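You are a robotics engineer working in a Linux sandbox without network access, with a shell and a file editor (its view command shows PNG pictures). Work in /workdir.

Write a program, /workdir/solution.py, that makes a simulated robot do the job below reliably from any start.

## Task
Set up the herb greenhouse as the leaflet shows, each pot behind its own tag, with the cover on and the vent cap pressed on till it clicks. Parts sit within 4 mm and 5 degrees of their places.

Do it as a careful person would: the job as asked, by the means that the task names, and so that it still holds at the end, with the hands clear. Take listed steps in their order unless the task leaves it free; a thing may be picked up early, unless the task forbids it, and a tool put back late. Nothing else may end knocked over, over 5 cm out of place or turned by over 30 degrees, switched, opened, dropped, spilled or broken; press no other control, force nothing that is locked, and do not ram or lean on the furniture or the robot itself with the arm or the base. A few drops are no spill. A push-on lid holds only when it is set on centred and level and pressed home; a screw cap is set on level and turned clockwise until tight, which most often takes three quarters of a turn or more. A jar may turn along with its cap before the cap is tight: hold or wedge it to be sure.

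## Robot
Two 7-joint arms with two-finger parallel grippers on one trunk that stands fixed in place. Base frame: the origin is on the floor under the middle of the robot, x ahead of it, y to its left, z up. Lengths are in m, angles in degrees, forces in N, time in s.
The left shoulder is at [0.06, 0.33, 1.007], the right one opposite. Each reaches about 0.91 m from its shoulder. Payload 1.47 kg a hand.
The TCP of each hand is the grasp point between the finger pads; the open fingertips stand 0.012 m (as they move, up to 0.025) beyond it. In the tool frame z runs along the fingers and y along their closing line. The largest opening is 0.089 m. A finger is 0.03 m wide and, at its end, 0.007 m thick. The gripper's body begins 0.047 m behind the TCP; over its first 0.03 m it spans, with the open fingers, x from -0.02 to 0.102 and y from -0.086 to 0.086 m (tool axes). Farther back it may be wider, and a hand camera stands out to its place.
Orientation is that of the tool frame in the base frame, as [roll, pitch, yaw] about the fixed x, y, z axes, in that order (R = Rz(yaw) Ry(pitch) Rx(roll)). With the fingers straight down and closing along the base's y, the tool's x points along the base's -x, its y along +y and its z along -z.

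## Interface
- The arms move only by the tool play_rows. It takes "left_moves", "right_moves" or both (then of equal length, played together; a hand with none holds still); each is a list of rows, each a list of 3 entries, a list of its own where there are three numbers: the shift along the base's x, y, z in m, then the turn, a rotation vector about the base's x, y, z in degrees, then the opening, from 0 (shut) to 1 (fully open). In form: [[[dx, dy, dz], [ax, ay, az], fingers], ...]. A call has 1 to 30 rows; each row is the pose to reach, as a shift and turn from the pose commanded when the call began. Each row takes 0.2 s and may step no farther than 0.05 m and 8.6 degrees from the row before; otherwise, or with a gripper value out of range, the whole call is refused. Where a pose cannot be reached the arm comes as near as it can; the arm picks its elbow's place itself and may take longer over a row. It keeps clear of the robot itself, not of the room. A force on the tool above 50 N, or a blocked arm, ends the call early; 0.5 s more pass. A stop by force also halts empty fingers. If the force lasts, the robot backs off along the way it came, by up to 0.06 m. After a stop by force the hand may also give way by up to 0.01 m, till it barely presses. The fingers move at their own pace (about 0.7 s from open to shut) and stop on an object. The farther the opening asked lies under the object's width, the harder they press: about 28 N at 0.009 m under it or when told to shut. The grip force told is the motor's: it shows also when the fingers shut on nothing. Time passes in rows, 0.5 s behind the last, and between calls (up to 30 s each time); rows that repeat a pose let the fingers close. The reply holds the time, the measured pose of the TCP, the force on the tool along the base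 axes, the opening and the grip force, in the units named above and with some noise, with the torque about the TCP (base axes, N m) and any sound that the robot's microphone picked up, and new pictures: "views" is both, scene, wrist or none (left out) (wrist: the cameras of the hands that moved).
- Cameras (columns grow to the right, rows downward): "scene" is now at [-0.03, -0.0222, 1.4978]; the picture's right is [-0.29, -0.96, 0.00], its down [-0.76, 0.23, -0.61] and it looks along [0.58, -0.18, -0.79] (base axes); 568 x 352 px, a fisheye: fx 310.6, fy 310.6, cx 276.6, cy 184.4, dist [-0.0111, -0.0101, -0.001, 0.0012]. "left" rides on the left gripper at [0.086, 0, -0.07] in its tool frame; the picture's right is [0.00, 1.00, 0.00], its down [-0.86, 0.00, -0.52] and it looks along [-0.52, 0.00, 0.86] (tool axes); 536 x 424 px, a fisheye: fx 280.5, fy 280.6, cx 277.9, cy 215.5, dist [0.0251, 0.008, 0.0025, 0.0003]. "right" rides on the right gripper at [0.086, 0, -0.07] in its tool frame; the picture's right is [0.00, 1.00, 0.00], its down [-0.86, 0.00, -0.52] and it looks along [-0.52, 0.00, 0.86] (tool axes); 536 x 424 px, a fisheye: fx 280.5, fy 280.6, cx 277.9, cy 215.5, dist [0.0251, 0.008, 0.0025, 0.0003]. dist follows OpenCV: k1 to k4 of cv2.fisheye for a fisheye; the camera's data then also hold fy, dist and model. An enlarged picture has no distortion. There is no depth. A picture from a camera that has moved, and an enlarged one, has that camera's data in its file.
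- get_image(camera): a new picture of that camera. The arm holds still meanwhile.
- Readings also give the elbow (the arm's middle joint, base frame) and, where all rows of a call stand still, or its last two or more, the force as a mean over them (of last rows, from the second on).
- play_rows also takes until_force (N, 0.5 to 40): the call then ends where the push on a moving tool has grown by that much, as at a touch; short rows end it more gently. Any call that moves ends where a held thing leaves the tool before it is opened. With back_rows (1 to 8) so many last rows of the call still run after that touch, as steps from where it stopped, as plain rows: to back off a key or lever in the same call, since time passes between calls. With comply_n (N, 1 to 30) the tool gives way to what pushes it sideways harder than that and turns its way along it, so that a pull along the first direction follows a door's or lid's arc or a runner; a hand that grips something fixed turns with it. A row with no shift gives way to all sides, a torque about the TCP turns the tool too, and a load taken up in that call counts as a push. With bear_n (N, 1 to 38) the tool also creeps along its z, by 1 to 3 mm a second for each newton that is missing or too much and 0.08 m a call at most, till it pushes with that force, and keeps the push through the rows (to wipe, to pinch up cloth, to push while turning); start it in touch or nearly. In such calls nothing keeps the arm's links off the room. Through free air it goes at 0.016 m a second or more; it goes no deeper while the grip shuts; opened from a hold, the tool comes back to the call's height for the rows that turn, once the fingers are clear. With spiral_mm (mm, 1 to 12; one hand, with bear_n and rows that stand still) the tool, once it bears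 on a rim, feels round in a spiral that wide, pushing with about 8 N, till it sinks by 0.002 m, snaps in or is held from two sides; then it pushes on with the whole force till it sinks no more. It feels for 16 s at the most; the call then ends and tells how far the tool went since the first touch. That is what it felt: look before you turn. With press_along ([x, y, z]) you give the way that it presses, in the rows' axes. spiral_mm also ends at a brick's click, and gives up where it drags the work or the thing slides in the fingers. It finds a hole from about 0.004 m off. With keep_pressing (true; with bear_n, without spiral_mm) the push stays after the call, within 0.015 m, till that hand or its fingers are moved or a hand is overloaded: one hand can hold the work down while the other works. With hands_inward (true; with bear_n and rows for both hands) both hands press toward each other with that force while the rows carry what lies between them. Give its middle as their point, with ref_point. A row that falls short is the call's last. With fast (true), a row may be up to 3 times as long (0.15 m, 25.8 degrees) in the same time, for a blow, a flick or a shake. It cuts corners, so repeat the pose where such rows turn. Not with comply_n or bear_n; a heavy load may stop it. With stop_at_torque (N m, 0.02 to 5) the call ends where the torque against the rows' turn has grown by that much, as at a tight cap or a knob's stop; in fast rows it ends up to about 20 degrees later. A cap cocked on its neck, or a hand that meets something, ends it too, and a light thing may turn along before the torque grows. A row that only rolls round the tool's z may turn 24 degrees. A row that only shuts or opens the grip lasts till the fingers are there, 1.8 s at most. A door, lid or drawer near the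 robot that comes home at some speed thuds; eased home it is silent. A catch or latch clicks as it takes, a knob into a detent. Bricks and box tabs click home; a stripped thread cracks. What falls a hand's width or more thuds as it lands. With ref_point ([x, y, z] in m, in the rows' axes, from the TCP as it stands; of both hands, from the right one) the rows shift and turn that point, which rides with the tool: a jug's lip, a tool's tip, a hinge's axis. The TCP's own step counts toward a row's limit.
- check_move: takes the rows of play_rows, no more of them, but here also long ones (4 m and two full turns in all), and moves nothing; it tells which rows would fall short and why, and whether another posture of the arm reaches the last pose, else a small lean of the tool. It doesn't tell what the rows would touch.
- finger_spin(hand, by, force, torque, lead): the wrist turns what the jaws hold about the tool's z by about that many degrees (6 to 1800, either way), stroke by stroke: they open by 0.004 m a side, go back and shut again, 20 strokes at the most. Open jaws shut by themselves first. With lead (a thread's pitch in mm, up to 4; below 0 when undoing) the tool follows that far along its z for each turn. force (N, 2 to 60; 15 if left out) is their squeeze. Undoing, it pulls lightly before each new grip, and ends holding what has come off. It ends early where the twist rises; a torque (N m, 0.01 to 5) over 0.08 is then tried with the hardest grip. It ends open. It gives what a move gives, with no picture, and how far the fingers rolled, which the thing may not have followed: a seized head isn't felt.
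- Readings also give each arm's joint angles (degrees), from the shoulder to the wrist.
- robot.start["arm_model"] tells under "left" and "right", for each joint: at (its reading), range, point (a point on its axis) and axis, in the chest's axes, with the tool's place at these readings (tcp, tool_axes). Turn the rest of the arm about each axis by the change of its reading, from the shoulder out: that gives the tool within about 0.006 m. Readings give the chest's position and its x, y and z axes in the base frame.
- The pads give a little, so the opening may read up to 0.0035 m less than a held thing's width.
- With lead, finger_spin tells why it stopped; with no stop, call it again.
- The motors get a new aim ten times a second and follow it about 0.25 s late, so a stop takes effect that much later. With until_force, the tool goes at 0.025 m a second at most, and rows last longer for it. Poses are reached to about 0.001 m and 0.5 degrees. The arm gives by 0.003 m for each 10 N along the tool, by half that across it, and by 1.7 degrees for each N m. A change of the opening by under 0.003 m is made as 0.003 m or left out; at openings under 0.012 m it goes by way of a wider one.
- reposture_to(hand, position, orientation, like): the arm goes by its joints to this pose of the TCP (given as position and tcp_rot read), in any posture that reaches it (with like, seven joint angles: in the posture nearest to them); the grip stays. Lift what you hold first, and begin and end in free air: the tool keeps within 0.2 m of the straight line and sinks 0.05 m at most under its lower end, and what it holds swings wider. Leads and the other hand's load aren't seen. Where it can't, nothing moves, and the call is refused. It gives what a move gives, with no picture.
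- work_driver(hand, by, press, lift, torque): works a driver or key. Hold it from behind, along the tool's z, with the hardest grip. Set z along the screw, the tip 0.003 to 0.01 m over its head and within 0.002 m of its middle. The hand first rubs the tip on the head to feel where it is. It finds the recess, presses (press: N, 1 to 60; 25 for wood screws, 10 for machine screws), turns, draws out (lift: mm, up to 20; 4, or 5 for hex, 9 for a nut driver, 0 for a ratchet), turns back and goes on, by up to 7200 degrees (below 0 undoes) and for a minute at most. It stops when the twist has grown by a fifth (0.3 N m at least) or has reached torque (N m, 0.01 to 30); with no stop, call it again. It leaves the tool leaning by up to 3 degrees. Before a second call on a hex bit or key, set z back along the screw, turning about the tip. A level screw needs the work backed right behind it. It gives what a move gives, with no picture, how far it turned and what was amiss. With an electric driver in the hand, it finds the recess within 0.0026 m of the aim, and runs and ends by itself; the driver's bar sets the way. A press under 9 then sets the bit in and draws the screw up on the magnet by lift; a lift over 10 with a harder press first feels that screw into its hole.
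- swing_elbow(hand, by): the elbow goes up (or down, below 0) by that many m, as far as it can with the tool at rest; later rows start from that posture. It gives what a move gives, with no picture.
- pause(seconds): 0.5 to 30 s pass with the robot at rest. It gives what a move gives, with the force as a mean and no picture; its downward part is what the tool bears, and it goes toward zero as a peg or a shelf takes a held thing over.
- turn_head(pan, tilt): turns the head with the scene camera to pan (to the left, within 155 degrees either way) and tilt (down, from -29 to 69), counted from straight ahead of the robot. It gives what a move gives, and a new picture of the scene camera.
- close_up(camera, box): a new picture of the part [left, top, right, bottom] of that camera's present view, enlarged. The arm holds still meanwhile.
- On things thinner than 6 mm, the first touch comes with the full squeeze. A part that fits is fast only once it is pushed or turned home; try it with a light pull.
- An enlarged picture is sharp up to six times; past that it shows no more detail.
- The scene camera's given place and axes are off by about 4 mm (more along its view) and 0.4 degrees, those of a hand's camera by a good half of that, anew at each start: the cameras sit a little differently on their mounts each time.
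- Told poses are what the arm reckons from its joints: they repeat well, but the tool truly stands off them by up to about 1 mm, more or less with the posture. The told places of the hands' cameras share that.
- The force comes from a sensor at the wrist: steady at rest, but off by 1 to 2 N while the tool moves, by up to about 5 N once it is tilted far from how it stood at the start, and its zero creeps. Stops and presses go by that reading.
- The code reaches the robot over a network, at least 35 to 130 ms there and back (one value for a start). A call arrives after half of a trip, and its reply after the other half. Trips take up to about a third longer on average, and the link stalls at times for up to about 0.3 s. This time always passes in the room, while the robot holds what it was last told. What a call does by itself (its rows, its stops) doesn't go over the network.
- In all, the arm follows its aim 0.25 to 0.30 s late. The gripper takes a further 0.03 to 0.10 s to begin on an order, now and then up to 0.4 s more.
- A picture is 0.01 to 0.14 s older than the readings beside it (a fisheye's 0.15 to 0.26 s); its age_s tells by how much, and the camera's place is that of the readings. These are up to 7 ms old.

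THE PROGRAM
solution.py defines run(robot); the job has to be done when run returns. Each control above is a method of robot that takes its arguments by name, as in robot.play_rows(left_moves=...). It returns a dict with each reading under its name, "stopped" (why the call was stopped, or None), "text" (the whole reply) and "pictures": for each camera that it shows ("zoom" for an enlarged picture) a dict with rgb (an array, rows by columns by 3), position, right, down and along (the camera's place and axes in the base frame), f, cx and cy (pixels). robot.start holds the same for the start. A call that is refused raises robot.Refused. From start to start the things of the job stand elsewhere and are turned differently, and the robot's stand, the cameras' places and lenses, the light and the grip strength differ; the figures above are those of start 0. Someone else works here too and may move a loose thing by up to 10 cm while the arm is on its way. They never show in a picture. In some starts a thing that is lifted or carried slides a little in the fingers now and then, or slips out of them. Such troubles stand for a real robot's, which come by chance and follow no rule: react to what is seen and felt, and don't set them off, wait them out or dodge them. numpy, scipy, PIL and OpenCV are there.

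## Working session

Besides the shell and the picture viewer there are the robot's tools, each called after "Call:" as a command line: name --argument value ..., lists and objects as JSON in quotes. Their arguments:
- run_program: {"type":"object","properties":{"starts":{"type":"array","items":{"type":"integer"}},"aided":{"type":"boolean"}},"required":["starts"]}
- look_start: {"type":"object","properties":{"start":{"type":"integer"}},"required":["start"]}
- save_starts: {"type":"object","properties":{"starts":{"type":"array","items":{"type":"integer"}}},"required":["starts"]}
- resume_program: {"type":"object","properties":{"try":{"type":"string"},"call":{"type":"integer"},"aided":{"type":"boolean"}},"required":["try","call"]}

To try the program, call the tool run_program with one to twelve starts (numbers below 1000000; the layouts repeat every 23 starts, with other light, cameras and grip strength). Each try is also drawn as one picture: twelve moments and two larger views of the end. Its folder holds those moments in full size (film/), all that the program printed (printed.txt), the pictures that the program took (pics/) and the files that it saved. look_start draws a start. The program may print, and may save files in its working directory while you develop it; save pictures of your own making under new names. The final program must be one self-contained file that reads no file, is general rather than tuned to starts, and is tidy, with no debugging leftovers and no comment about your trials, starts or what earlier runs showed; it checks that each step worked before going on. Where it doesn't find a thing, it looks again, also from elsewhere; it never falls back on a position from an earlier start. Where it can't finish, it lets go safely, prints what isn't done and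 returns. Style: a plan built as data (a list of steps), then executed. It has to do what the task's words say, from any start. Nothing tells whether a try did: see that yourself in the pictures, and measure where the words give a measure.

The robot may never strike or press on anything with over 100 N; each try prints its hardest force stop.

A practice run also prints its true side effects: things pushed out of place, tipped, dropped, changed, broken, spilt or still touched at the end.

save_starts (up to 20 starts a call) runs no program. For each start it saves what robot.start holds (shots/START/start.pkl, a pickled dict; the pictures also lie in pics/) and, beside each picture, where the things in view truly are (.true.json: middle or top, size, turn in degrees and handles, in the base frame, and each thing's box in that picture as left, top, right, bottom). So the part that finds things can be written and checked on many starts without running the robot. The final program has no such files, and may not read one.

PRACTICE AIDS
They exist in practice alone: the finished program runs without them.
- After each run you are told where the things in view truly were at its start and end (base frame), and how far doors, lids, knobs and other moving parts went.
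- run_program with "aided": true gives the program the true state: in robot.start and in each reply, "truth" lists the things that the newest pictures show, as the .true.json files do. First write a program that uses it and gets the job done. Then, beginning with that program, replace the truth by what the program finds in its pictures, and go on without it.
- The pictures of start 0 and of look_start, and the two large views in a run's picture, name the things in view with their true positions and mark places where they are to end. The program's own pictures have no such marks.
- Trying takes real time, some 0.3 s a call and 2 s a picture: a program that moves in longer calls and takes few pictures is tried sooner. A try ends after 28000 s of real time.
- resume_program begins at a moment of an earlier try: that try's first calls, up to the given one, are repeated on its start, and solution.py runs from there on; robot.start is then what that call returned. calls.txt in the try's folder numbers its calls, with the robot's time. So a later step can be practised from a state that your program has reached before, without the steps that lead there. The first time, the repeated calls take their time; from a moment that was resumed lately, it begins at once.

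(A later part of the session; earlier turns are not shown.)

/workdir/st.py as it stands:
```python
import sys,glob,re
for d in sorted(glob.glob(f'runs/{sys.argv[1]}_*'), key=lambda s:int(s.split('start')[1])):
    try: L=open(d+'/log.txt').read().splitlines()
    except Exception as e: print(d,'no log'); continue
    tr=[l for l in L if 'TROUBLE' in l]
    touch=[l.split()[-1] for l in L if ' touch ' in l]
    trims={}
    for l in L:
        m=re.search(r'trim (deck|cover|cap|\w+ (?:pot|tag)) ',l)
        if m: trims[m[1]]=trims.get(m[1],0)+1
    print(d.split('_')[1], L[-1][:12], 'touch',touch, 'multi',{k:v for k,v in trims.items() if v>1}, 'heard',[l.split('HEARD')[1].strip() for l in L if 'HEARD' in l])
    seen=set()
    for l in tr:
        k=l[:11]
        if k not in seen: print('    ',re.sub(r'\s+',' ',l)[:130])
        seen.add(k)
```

Call:
run_program --starts '[99,100,101,102,103,115,116,117,118,119,120,121]' --aided true

```text
start 99: the program ran to its end; ended at 482 s after 258 calls; force stops 0; side effects: none; picture: runs/045_start99/film.png
truly, at the start (base frame, m): herb trough middle [0.709, -0.002, 0.771], turned -100.0 degrees; pot deck middle [0.699, -0.239, 0.777], turned -1.0 degrees; basil pot middle [0.673, 0.243, 0.789], turned -89.0 degrees; basil tag middle [0.761, 0.345, 0.775], turned -89.0 degrees; chives pot middle [0.763, 0.245, 0.789], turned -39.0 degrees; chives tag middle [0.632, 0.342, 0.775], turned -89.0 degrees; sage pot middle [0.598, 0.236, 0.789], turned 26.0 degrees; sage tag middle [0.697, 0.344, 0.775], turned -89.0 degrees; clear cover middle [0.696, -0.37, 0.798], turned -1.0 degrees; vent cap middle [0.571, 0.341, 0.757], turned -89.0 degrees; left herb greenhouse board middle [0.687, 0.289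, 0.758], turned -89.0 degrees; right herb greenhouse board middle [0.697, -0.304, 0.751], turned -91.0 degrees
truly, at the end (base frame, m): herb trough middle [0.709, -0.002, 0.771], turned -100.0 degrees; pot deck middle [0.709, -0.002, 0.805], turned -100.0 degrees; basil pot middle [0.737, 0.072, 0.793], turned -83.0 degrees; basil tag middle [0.688, 0.08, 0.807], turned -101.0 degrees; chives pot middle [0.723, -0.004, 0.793], turned -35.0 degrees; chives tag middle [0.674, 0.004, 0.807], turned -101.0 degrees; sage pot middle [0.709, -0.081, 0.793], turned 19.0 degrees; sage tag middle [0.66, -0.073, 0.807], turned -101.0 degrees; clear cover middle [0.71, -0.002, 0.843], turned 80.0 degrees; vent cap middle [0.71, -0.002, 0.889], turned -79.0 degrees
hang the basil pot in its hole: the basil pot slipped out of the fingers
The greenhouse is set up.
calls 258 time 481.6

start 100: the program ran to its end; ended at 450 s after 243 calls; force stops 0; side effects: none; picture: runs/045_start100/film.png
truly, at the start (base frame, m): herb trough middle [0.73, -0.014, 0.771], turned -85.0 degrees; pot deck middle [0.674, -0.248, 0.777], turned -1.0 degrees; basil pot middle [0.675, 0.24, 0.789], turned -90.0 degrees; basil tag middle [0.766, 0.34, 0.775], turned -90.0 degrees; chives pot middle [0.765, 0.24, 0.789], turned -40.0 degrees; chives tag middle [0.636, 0.34, 0.775], turned -90.0 degrees; sage pot middle [0.567, 0.224, 0.789], turned -36.0 degrees; sage tag middle [0.701, 0.34, 0.775], turned -90.0 degrees; clear cover middle [0.671, -0.379, 0.798], turned -1.0 degrees; vent cap middle [0.575, 0.34, 0.757], turned -90.0 degrees; right herb greenhouse board middle [0.672, -0.313, 0.751], turned -91.0 degrees
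truly, at the end (base frame, m): herb trough middle [0.73, -0.014, 0.771], turned -85.0 degrees; pot deck middle [0.731, -0.015, 0.805], turned -85.0 degrees; basil pot middle [0.738, 0.064, 0.793], turned -86.0 degrees; basil tag middle [0.689, 0.059, 0.807], turned -85.0 degrees; chives pot middle [0.745, -0.013, 0.793], turned -35.0 degrees; chives tag middle [0.695, -0.018, 0.807], turned -85.0 degrees; sage pot middle [0.751, -0.092, 0.793], turned -60.0 degrees; sage tag middle [0.702, -0.096, 0.807], turned -85.0 degrees; clear cover middle [0.732, -0.014, 0.842], turned 95.0 degrees; vent cap middle [0.732, -0.014, 0.889], turned -84.0 degrees; right herb greenhouse board middle [0.672, -0.313, 0.751], turned -91.0 degrees
The greenhouse is set up.
calls 243 time 450.2

start 101: the program ran to its end; ended at 444 s after 244 calls; force stops 0; side effects: none; picture: runs/045_start101/film.png
truly, at the start (base frame, m): herb trough middle [0.725, 0.092, 0.771], turned -82.0 degrees; pot deck middle [0.693, -0.152, 0.777], turned 2.0 degrees; basil pot middle [0.669, 0.338, 0.789], turned -88.0 degrees; basil tag middle [0.755, 0.441, 0.775], turned -88.0 degrees; chives pot middle [0.771, 0.329, 0.789], turned -146.0 degrees; chives tag middle [0.625, 0.436, 0.775], turned -88.0 degrees; sage pot middle [0.579, 0.334, 0.789], turned 12.0 degrees; sage tag middle [0.69, 0.439, 0.775], turned -88.0 degrees; clear cover middle [0.698, -0.283, 0.798], turned 2.0 degrees; vent cap middle [0.575, 0.418, 0.757], turned -61.0 degrees; right herb greenhouse board middle [0.695, -0.217, 0.751], turned -88.0 degrees; left herb greenhouse board middle [0.682, 0.383, 0.758], turned -88.0 degrees
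truly, at the end (base frame, m): herb trough middle [0.725, 0.092, 0.771], turned -82.0 degrees; pot deck middle [0.726, 0.091, 0.805], turned -82.0 degrees; basil pot middle [0.728, 0.171, 0.793], turned -137.0 degrees; basil tag middle [0.68, 0.163, 0.807], turned -82.0 degrees; chives pot middle [0.74, 0.093, 0.793], turned -154.0 degrees; chives tag middle [0.69, 0.087, 0.807], turned -82.0 degrees; sage pot middle [0.751, 0.016, 0.793], turned 22.0 degrees; sage tag middle [0.701, 0.009, 0.807], turned -82.0 degrees; clear cover middle [0.725, 0.093, 0.843], turned 98.0 degrees; vent cap middle [0.725, 0.093, 0.889], turned -159.0 degrees; left herb greenhouse board middle [0.682, 0.383, 0.758], turned -88.0 degrees
The greenhouse is set up.
calls 244 time 444.3

start 102: the program ran to its end; ended at 479 s after 257 calls; force stops 0; side effects: none; picture: runs/045_start102/film.png
truly, at the start (base frame, m): herb trough middle [0.718, -0.049, 0.771], turned -105.0 degrees; pot deck middle [0.699, -0.315, 0.777], turned -5.0 degrees; basil pot middle [0.675, 0.19, 0.789], turned -90.0 degrees; basil tag middle [0.765, 0.29, 0.775], turned -90.0 degrees; chives pot middle [0.779, 0.205, 0.789], turned 24.0 degrees; chives tag middle [0.635, 0.29, 0.775], turned -90.0 degrees; sage pot middle [0.585, 0.19, 0.789], turned 10.0 degrees; sage tag middle [0.7, 0.29, 0.775], turned -90.0 degrees; clear cover middle [0.689, -0.445, 0.798], turned -5.0 degrees; vent cap middle [0.581, 0.278, 0.757], turned -159.0 degrees; left herb greenhouse board middle [0.69, 0.235, 0.758], turned -90.0 degrees
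truly, at the end (base frame, m): herb trough middle [0.718, -0.049, 0.771], turned -105.0 degrees; pot deck middle [0.719, -0.05, 0.805], turned -105.0 degrees; basil pot middle [0.753, 0.022, 0.793], turned -123.0 degrees; basil tag middle [0.705, 0.035, 0.807], turned -105.0 degrees; chives pot middle [0.733, -0.053, 0.793], turned 21.0 degrees; chives tag middle [0.685, -0.041, 0.807], turned -105.0 degrees; sage pot middle [0.713, -0.129, 0.793], turned 25.0 degrees; sage tag middle [0.664, -0.116, 0.807], turned -105.0 degrees; clear cover middle [0.719, -0.048, 0.842], turned 75.0 degrees; vent cap middle [0.719, -0.048, 0.889], turned -162.0 degrees; right herb greenhouse board middle [0.694, -0.38, 0.751], turned -95.0 degrees
hang the basil pot in its hole: the basil pot is no longer where it was
The greenhouse is set up.
calls 257 time 478.5

start 103: the program ran to its end; ended at 443 s after 240 calls; force stops 0; side effects: none; picture: runs/045_start103/film.png
truly, at the start (base frame, m): herb trough middle [0.719, 0.108, 0.771], turned -98.0 degrees; pot deck middle [0.676, -0.139, 0.777], turned 1.0 degrees; basil pot middle [0.673, 0.341, 0.789], turned -89.0 degrees; basil tag middle [0.762, 0.443, 0.775], turned -89.0 degrees; chives pot middle [0.763, 0.343, 0.789], turned -39.0 degrees; chives tag middle [0.632, 0.441, 0.775], turned -89.0 degrees; sage pot middle [0.583, 0.331, 0.789], turned 7.0 degrees; sage tag middle [0.697, 0.442, 0.775], turned -89.0 degrees; clear cover middle [0.678, -0.27, 0.798], turned 1.0 degrees; vent cap middle [0.571, 0.44, 0.757], turned -89.0 degrees
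truly, at the end (base frame, m): herb trough middle [0.719, 0.108, 0.771], turned -98.0 degrees; pot deck middle [0.72, 0.108, 0.805], turned -98.0 degrees; basil pot middle [0.745, 0.184, 0.793], turned -98.0 degrees; basil tag middle [0.695, 0.191, 0.807], turned -98.0 degrees; chives pot middle [0.733, 0.107, 0.793], turned -33.0 degrees; chives tag middle [0.684, 0.113, 0.807], turned -98.0 degrees; sage pot middle [0.722, 0.029, 0.793], turned -13.0 degrees; sage tag middle [0.673, 0.036, 0.807], turned -98.0 degrees; clear cover middle [0.72, 0.108, 0.842], turned 82.0 degrees; vent cap middle [0.72, 0.108, 0.889], turned -79.0 degrees; left herb greenhouse board middle [0.687, 0.387, 0.758], turned -89.0 degrees
The greenhouse is set up.
calls 240 time 443.2

start 115: the program ran to its end; ended at 564 s after 290 calls; force stops 0; side effects: none; picture: runs/045_start115/film.png
truly, at the start (base frame, m): herb trough middle [0.725, 0.005, 0.771], turned -96.0 degrees; pot deck middle [0.669, -0.237, 0.777], turned 2.0 degrees; basil pot middle [0.675, 0.24, 0.789], turned -90.0 degrees; basil tag middle [0.766, 0.34, 0.775], turned -90.0 degrees; chives pot middle [0.765, 0.24, 0.789], turned -40.0 degrees; chives tag middle [0.636, 0.34, 0.775], turned -90.0 degrees; sage pot middle [0.565, 0.239, 0.789], turned -156.0 degrees; sage tag middle [0.701, 0.34, 0.775], turned -90.0 degrees; clear cover middle [0.675, -0.368, 0.798], turned 2.0 degrees; vent cap middle [0.575, 0.34, 0.757], turned -90.0 degrees; right herb greenhouse board middle [0.672, -0.302, 0.751], turned -88.0 degrees
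truly, at the end (base frame, m): herb trough middle [0.725, 0.005, 0.771], turned -96.0 degrees; pot deck middle [0.726, 0.005, 0.805], turned -96.0 degrees; basil pot middle [0.749, 0.082, 0.793], turned -95.0 degrees; basil tag middle [0.699, 0.086, 0.807], turned -96.0 degrees; chives pot middle [0.74, 0.004, 0.793], turned -47.0 degrees; chives tag middle [0.691, 0.009, 0.807], turned -96.0 degrees; sage pot middle [0.732, -0.073, 0.793], turned -127.0 degrees; sage tag middle [0.682, -0.069, 0.807], turned -97.0 degrees; clear cover middle [0.726, 0.006, 0.842], turned 84.0 degrees; vent cap middle [0.726, 0.006, 0.889], turned -93.0 degrees; right herb greenhouse board middle [0.672, -0.302, 0.751], turned -88.0 degrees
hang the sage pot in its hole: the sage pot slipped out of the fingers
hang the sage pot in its hole: the sage pot is no longer where it was
The greenhouse is set up.
calls 290 time 563.5

start 116: the program ran to its end; ended at 447 s after 248 calls; force stops 0; side effects: none; picture: runs/045_start116/film.png
truly, at the start (base frame, m): herb trough middle [0.714, 0.098, 0.771], turned -86.0 degrees; pot deck middle [0.705, -0.159, 0.777], turned 0.0 degrees; basil pot middle [0.665, 0.344, 0.789], turned -92.0 degrees; basil tag middle [0.76, 0.44, 0.775], turned -92.0 degrees; chives pot middle [0.755, 0.34, 0.789], turned -42.0 degrees; chives tag middle [0.63, 0.445, 0.775], turned -92.0 degrees; sage pot middle [0.576, 0.347, 0.789], turned 8.0 degrees; sage tag middle [0.695, 0.443, 0.775], turned -92.0 degrees; clear cover middle [0.706, -0.29, 0.798], turned 0.0 degrees; vent cap middle [0.569, 0.447, 0.757], turned -92.0 degrees
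truly, at the end (base frame, m): herb trough middle [0.714, 0.098, 0.771], turned -86.0 degrees; pot deck middle [0.715, 0.097, 0.805], turned -86.0 degrees; basil pot middle [0.723, 0.176, 0.793], turned -86.0 degrees; basil tag middle [0.673, 0.172, 0.807], turned -86.0 degrees; chives pot middle [0.729, 0.098, 0.793], turned -33.0 degrees; chives tag middle [0.679, 0.094, 0.807], turned -86.0 degrees; sage pot middle [0.734, 0.021, 0.793], turned 12.0 degrees; sage tag middle [0.685, 0.017, 0.807], turned -86.0 degrees; clear cover middle [0.714, 0.098, 0.843], turned 94.0 degrees; vent cap middle [0.714, 0.098, 0.889], turned -91.0 degrees; left herb greenhouse board middle [0.682, 0.388, 0.758], turned -92.0 degrees
The greenhouse is set up.
calls 248 time 447.3

start 117: the program ran to its end; ended at 467 s after 261 calls; force stops 0; side effects: none; picture: runs/045_start117/film.png
truly, at the start (base frame, m): herb trough middle [0.693, 0.056, 0.771], turned -100.0 degrees; pot deck middle [0.706, -0.203, 0.777], turned -2.0 degrees; basil pot middle [0.675, 0.29, 0.789], turned -90.0 degrees; basil tag middle [0.765, 0.39, 0.775], turned -90.0 degrees; chives pot middle [0.76, 0.275, 0.789], turned -4.0 degrees; chives tag middle [0.635, 0.39, 0.775], turned -90.0 degrees; sage pot middle [0.585, 0.29, 0.789], turned 10.0 degrees; sage tag middle [0.7, 0.39, 0.775], turned -90.0 degrees; clear cover middle [0.702, -0.334, 0.798], turned -2.0 degrees; vent cap middle [0.575, 0.39, 0.757], turned -90.0 degrees; right herb greenhouse board middle [0.704, -0.268, 0.751], turned -92.0 degrees
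truly, at the end (base frame, m): herb trough middle [0.693, 0.056, 0.771], turned -100.0 degrees; pot deck middle [0.693, 0.056, 0.805], turned -100.0 degrees; basil pot middle [0.72, 0.131, 0.793], turned -91.0 degrees; basil tag middle [0.671, 0.139, 0.807], turned -100.0 degrees; chives pot middle [0.707, 0.054, 0.793], turned 2.0 degrees; chives tag middle [0.658, 0.063, 0.807], turned -100.0 degrees; sage pot middle [0.693, -0.023, 0.793], turned 19.0 degrees; sage tag middle [0.645, -0.015, 0.807], turned -100.0 degrees; clear cover middle [0.694, 0.056, 0.842], turned 80.0 degrees; vent cap middle [0.694, 0.056, 0.889], turned -127.0 degrees; left herb greenhouse board middle [0.689, 0.335, 0.758], turned -90.0 degrees
set the cap on the vent: the cap slipped out of the fingers
The greenhouse is set up.
calls 261 time 466.5

start 118: the program ran to its end; ended at 490 s after 270 calls; force stops 0; side effects: none; picture: runs/045_start118/film.png
truly, at the start (base frame, m): herb trough middle [0.696, -0.007, 0.771], turned -101.0 degrees; pot deck middle [0.676, -0.257, 0.777], turned 4.0 degrees; basil pot middle [0.677, 0.241, 0.789], turned -92.0 degrees; basil tag middle [0.771, 0.338, 0.775], turned -92.0 degrees; chives pot middle [0.767, 0.238, 0.789], turned -42.0 degrees; chives tag middle [0.641, 0.342, 0.775], turned -92.0 degrees; sage pot middle [0.587, 0.244, 0.789], turned 8.0 degrees; sage tag middle [0.706, 0.34, 0.775], turned -92.0 degrees; clear cover middle [0.684, -0.388, 0.798], turned 4.0 degrees; vent cap middle [0.58, 0.344, 0.757], turned -92.0 degrees; right herb greenhouse board middle [0.68, -0.322, 0.751], turned -86.0 degrees
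truly, at the end (base frame, m): herb trough middle [0.696, -0.007, 0.771], turned -101.0 degrees; pot deck middle [0.697, -0.006, 0.805], turned -101.0 degrees; basil pot middle [0.725, 0.067, 0.793], turned -88.0 degrees; basil tag middle [0.676, 0.077, 0.807], turned -101.0 degrees; chives pot middle [0.711, -0.009, 0.793], turned -40.0 degrees; chives tag middle [0.662, 0.0, 0.807], turned -101.0 degrees; sage pot middle [0.696, -0.085, 0.793], turned -3.0 degrees; sage tag middle [0.647, -0.077, 0.807], turned -101.0 degrees; clear cover middle [0.697, -0.006, 0.842], turned 79.0 degrees; vent cap middle [0.697, -0.006, 0.889], turned -87.0 degrees; right herb greenhouse board middle [0.68, -0.322, 0.751], turned -86.0 degrees
put the cover on: the cover slipped out of the fingers
The greenhouse is set up.
calls 270 time 489.6

start 119: the program ran to its end; ended at 441 s after 249 calls; force stops 0; side effects: none; picture: runs/045_start119/film.png
truly, at the start (base frame, m): herb trough middle [0.704, -0.011, 0.771], turned -91.0 degrees; pot deck middle [0.701, -0.259, 0.777], turned -7.0 degrees; basil pot middle [0.682, 0.243, 0.789], turned -85.0 degrees; basil tag middle [0.764, 0.35, 0.775], turned -85.0 degrees; chives pot middle [0.771, 0.25, 0.789], turned -35.0 degrees; chives tag middle [0.634, 0.339, 0.775], turned -85.0 degrees; sage pot middle [0.577, 0.226, 0.789], turned 135.0 degrees; sage tag middle [0.699, 0.345, 0.775], turned -85.0 degrees; clear cover middle [0.685, -0.389, 0.798], turned -7.0 degrees; vent cap middle [0.574, 0.335, 0.757], turned -85.0 degrees; left herb greenhouse board middle [0.693, 0.289, 0.758], turned -85.0 degrees; right herb greenhouse board middle [0.693, -0.324, 0.751], turned -97.0 degrees
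truly, at the end (base frame, m): herb trough middle [0.704, -0.011, 0.771], turned -91.0 degrees; pot deck middle [0.705, -0.012, 0.805], turned -91.0 degrees; basil pot middle [0.721, 0.066, 0.793], turned -89.0 degrees; basil tag middle [0.671, 0.066, 0.807], turned -91.0 degrees; chives pot middle [0.72, -0.012, 0.793], turned -36.0 degrees; chives tag middle [0.67, -0.012, 0.807], turned -91.0 degrees; sage pot middle [0.719, -0.09, 0.793], turned 133.0 degrees; sage tag middle [0.668, -0.089, 0.807], turned -91.0 degrees; clear cover middle [0.706, -0.011, 0.842], turned 89.0 degrees; vent cap middle [0.706, -0.011, 0.889], turned -64.0 degrees; right herb greenhouse board middle [0.693, -0.324, 0.751], turned -97.0 degrees
The greenhouse is set up.
calls 249 time 441.1

start 120: the program ran to its end; ended at 896 s after 512 calls; force stops 0; side effects: none; picture: runs/045_start120/film.png
truly, at the start (base frame, m): herb trough middle [0.706, 0.112, 0.771], turned -84.0 degrees; pot deck middle [0.696, -0.153, 0.777], turned -3.0 degrees; basil pot middle [0.675, 0.34, 0.789], turned -90.0 degrees; basil tag middle [0.765, 0.44, 0.775], turned -90.0 degrees; chives pot middle [0.75, 0.338, 0.789], turned -91.0 degrees; chives tag middle [0.635, 0.44, 0.775], turned -90.0 degrees; sage pot middle [0.585, 0.34, 0.789], turned 10.0 degrees; sage tag middle [0.7, 0.44, 0.775], turned -90.0 degrees; clear cover middle [0.69, -0.284, 0.798], turned -3.0 degrees; vent cap middle [0.575, 0.44, 0.757], turned -90.0 degrees; left herb greenhouse board middle [0.69, 0.385, 0.758], turned -90.0 degrees; right herb greenhouse board middle [0.693, -0.218, 0.751], turned -93.0 degrees
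truly, at the end (base frame, m): herb trough middle [0.706, 0.112, 0.771], turned -84.0 degrees; pot deck middle [0.707, 0.112, 0.805], turned -84.0 degrees; basil pot middle [0.714, 0.19, 0.793], turned -83.0 degrees; basil tag middle [0.664, 0.185, 0.807], turned -84.0 degrees; chives pot middle [0.721, 0.114, 0.793], turned -84.0 degrees; chives tag middle [0.672, 0.108, 0.807], turned -84.0 degrees; sage pot middle [0.73, 0.036, 0.793], turned 5.0 degrees; sage tag middle [0.68, 0.031, 0.807], turned -84.0 degrees; clear cover middle [0.707, 0.112, 0.842], turned -84.0 degrees; vent cap middle [0.707, 0.112, 0.889], turned -81.0 degrees; left herb greenhouse board middle [0.689, 0.385, 0.758], turned -90.0 degrees
stick the sage tag in its slot: the sage tag slipped out of the fingers
put the cover on: the cover is no longer where it was
put the cover on: the cover does not go down on its seat
put the cover on: the cover does not go down on its seat
The greenhouse is set up.
calls 512 time 896.3

start 121: the program ran to its end; ended at 441 s after 249 calls; force stops 0; side effects: none; picture: runs/045_start121/film.png
truly, at the start (base frame, m): herb trough middle [0.696, -0.005, 0.771], turned -91.0 degrees; pot deck middle [0.669, -0.236, 0.777], turned 2.0 degrees; basil pot middle [0.675, 0.24, 0.789], turned -90.0 degrees; basil tag middle [0.766, 0.34, 0.775], turned -90.0 degrees; chives pot middle [0.765, 0.24, 0.789], turned -40.0 degrees; chives tag middle [0.636, 0.34, 0.775], turned -90.0 degrees; sage pot middle [0.601, 0.229, 0.789], turned 81.0 degrees; sage tag middle [0.701, 0.34, 0.775], turned -90.0 degrees; clear cover middle [0.674, -0.367, 0.798], turned 2.0 degrees; vent cap middle [0.575, 0.34, 0.757], turned -90.0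 degrees; right herb greenhouse board middle [0.671, -0.301, 0.751], turned -88.0 degrees
truly, at the end (base frame, m): herb trough middle [0.696, -0.005, 0.771], turned -91.0 degrees; pot deck middle [0.697, -0.004, 0.805], turned -91.0 degrees; basil pot middle [0.712, 0.074, 0.793], turned -90.0 degrees; basil tag middle [0.662, 0.074, 0.807], turned -91.0 degrees; chives pot middle [0.711, -0.004, 0.793], turned -42.0 degrees; chives tag middle [0.661, -0.004, 0.807], turned -91.0 degrees; sage pot middle [0.71, -0.082, 0.793], turned 78.0 degrees; sage tag middle [0.66, -0.082, 0.807], turned -91.0 degrees; clear cover middle [0.697, -0.003, 0.842], turned 90.0 degrees; vent cap middle [0.697, -0.003, 0.889], turned -90.0 degrees; right herb greenhouse board middle [0.671, -0.301, 0.751], turned -88.0 degrees
The greenhouse is set up.
calls 249 time 440.8
```

```bash
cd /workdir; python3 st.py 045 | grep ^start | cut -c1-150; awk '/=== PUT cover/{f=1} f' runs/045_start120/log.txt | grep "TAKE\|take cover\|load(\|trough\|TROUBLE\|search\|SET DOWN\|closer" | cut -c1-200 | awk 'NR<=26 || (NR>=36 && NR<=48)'
```

```text
start99 [258 481.6]  touch ['-0.1', '0.9'] multi {} heard ['snap']
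start100 [243 450.2]  touch ['-0.3', '0.3'] multi {} heard ['snap']
start101 [244 444.3]  touch ['0.4', '0.9'] multi {} heard ['snap']
start102 [257 478.5]  touch ['0.4', '0.3'] multi {} heard ['snap']
start103 [240 443.2]  touch ['0.0', '0.4'] multi {} heard ['snap']
start115 [290 563.5]  touch ['0.6', '0.6'] multi {} heard ['snap']
start116 [248 447.3]  touch ['0.2', '-0.2'] multi {'cap': 2} heard ['snap']
start117 [261 466.5]  touch ['0.5', '0.2'] multi {} heard ['snap']
start118 [270 489.6]  touch ['0.4', '0.5'] multi {} heard ['snap']
start119 [249 441.1]  touch ['-0.2', '0.4'] multi {} heard ['snap']
start120 [512 896.3]  touch ['-0.1', '0.2'] multi {'deck': 3, 'cover': 25} heard ['snap']
start121 [249 440.8]  touch ['-0.0', '0.4'] multi {} heard ['snap']
[208 365.5]  search trough 0.99 rest 0 [705.8 111.  740. ] y6.0 t0.0 | err [-0.2 -1.   0. ] yaw 0.0 true tilt 0
[210 369.3]  search cover 0.84 rest 0 [ 687.8 -284.4  750. ] y87.0 t0.0 | err [-2.2 -0.4  0.5] yaw -0.0 true tilt 0
[210 369.3]  TAKE cover seat 0.20 r [-63.  30.   0.   0.] -> [705.8 111.  793.7] y-174.0 t0.0
[212 373.4]   TROUBLE in approach the cover is no longer where it was
[212 373.4]  take cover sup 0.50 seen 1.00 moved [ 0.7  0.2 -1.7  0.   0.  -0. ] | err [-29.5 -11.1  -1.2] yaw -1.0 true tilt 0
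[212 373.4]  TROUBLE in put the cover is no longer where it was
[215 378.7]  search cover 0.94 rest 1 [ 717.8 -274.6  748.9] y87.4 t0.7 | err [-0.3 -1.1 -0.6] yaw -0.6 true tilt 0
[219 385.7]   search cover 0.98 rest 1 [ 717.8 -271.5  750. ] y87.4 t1.4 | err [-0.4  0.4  0.5] yaw -0.6 true tilt 0
[219 385.7]   search cover 0.96 rest 1 [ 716.7 -276.2  746.6] y87.4 t1.9 | err [-1.1 -1.6 -2.9] yaw -0.6 true tilt 0
[219 385.7]  closer cover 0.85 rest 1 [ 717.7 -271.7  749.4] y87.3 t1.3 | err [-0.4  0.2 -0.1] yaw -0.7 true tilt 0
[229 396.1]  search trough 0.98 rest 0 [705.9 110.6 740. ] y6.0 t0.0 | err [-0.1 -1.4  0. ] yaw -0.0 true tilt 0
[231 399.9]  search cover 0.98 rest 3 [ 717.3 -275.1  750. ] y-92.7 t0.7 | err [-0.7 -1.5  0.5] yaw -0.7 true tilt 0
[235 407.1]   search cover 0.94 rest 3 [ 716.7 -275.6  744.3] y87.5 t2.3 | err [-1.1 -0.7 -5.3] yaw -0.5 true tilt 0
[235 407.1]   search cover 0.97 rest 1 [ 717.4 -271.6  749.8] y87.4 t1.3 | err [-0.7  0.2  0.3] yaw -0.6 true tilt 0
[235 407.1]  closer cover 0.80 rest 0 [ 717.2 -273.5  749.3] y87.3 t0.0 | err [-0.8 -0.5 -0.2] yaw -0.7 true tilt 0
[235 407.1]  TAKE cover seat 0.61 r [87.3 35.   0.   0. ] -> [705.9 110.6 793.7] y6.0 t0.0
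[237 415.2]  take cover sup 0.73 seen 1.00 moved [ 1.  -0.9  0.5  0.   0.   0.2] | err [ 0.2 -1.4  0.3] yaw -0.5 true tilt 0
[243 430.1]  load(1) cover sup 0.97 seen 0.87 moved [ 0.3  0.2 -0.8  0.1 -0.1  0. ] | err [-0.  -0.1 -0.8] yaw 0.2 true tilt 0
[243 430.1]   search trough 0.76 rest 0 [718.1 113.6 740. ] y5.6 t0.0 | err [12.1  1.6  0. ] yaw -0.4 true tilt 0
[243 430.1]  trough trough sup 0.61 seen 0.69 moved [-0.1  2.   0.   0.   0.   0.3] | err [-0.2  0.6  0. ] yaw 0.3 true tilt 0
[246 433.9]  load(1) cover sup 0.98 seen 0.87 moved [-0.1 -0.   0.1 -0.   0.1  0.1] | err [-0.7 -0.4 -0.7] yaw -0.2 true tilt 0
[251 442.4]  load(1) cover sup 0.96 seen 0.87 moved [-0.9 -0.2 -0.1 -0.1  0.6  0. ] | err [-0.2 -0.4 -0.8] yaw -0.2 true tilt 1
[256 451.0]  load(1) cover sup 0.97 seen 0.87 moved [-1.2 -0.   0.1 -0.   0.8  0. ] | err [-0.1 -0.1 -1.4] yaw 0.5 true tilt 1
[261 459.5]  load(1) cover sup 0.94 seen 0.86 moved [-1.4 -0.2 -0.1 -0.1  0.9  0. ] | err [-0.3 -0.5 -1.1] yaw -0.1 true tilt 1
[266 468.1]  load(1) cover sup 1.00 seen 0.86 moved [-3.1 -0.1  0.1 -0.   2.1 -0. ] | err [-0.4 -0.6 -1.3] yaw 0.5 true tilt 2
[272 477.6]  load(1) cover sup 0.97 seen 0.86 moved [-1.2 -0.1  0.1 -0.1  0.8 -0. ] | err [-0.2  0.3 -0.6] yaw -0.1 true tilt 1
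[321 560.1]  search cover 0.92 rest 2 [ 686.2 -257.2  755.2] y-97.2 t8.8 | err [-2.   1.4 -0.9] yaw -0.2 true tilt 7
[325 567.6]   search cover 0.97 rest 1 [ 687.6 -258.8  755.8] y82.6 t8.2 | err [-1.3  0.4 -0.1] yaw -0.4 true tilt 7
[325 567.6]   search cover 0.96 rest 3 [ 686.1 -263.2  753.1] y82.8 t4.6 | err [-2.1 -1.1 -2.5] yaw -0.2 true tilt 7
[325 567.6]  closer cover 0.83 rest 1 [ 687.1 -258.7  755.8] y82.7 t8.1 | err [-1.5  0.4 -0.2] yaw -0.3 true tilt 7
[328 575.1]   TROUBLE in check_seated the sage pot does not sit in its place
[330 577.4]   search trough 0.97 rest 0 [706.1 110.9 740. ] y6.0 t0.0 | err [ 0.1 -1.1  0. ] yaw -0.0 true tilt 0
[332 579.6]   search sage pot 1.00 rest 0 [728.8  35.2 750. ] y0.0 t0.0 | err [-1.2 -0.8 -4. ] yaw 0.0 true tilt 0
[336 585.0]    search sage pot 0.75 rest 0 [729.1  35.  752.9] y0.0 t0.0 | err [-0.9 -1.  -1.1] yaw 0.0 true tilt 0
[336 585.0]    search sage pot 1.00 rest 0 [729.1  35.1 753. ] y0.0 t0.0 | err [-0.9 -0.9 -1. ] yaw 0.0 true tilt 0
[336 585.0]   closer sage pot 1.03 rest 0 [729.1  35.1 753.1] y0.0 t0.0 | err [-0.9 -0.9 -0.9] yaw 0.0 true tilt 0
[344 589.4]  search trough 0.92 rest 0 [706.  110.6 740. ] y6.0 t0.0 | err [-0.  -1.4  0. ] yaw 0.0 true tilt 0
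[346 593.0]  search cover 0.89 rest 3 [ 686.4 -256.4  755.6] y82.5 t9.1 | err [-2.   2.  -0.5] yaw -0.5 true tilt 7
[350 600.1]   search cover 0.97 rest 1 [ 687.6 -258.7  755.7] y82.6 t8.3 | err [-1.2  0.3 -0.3] yaw -0.4 true tilt 7
```

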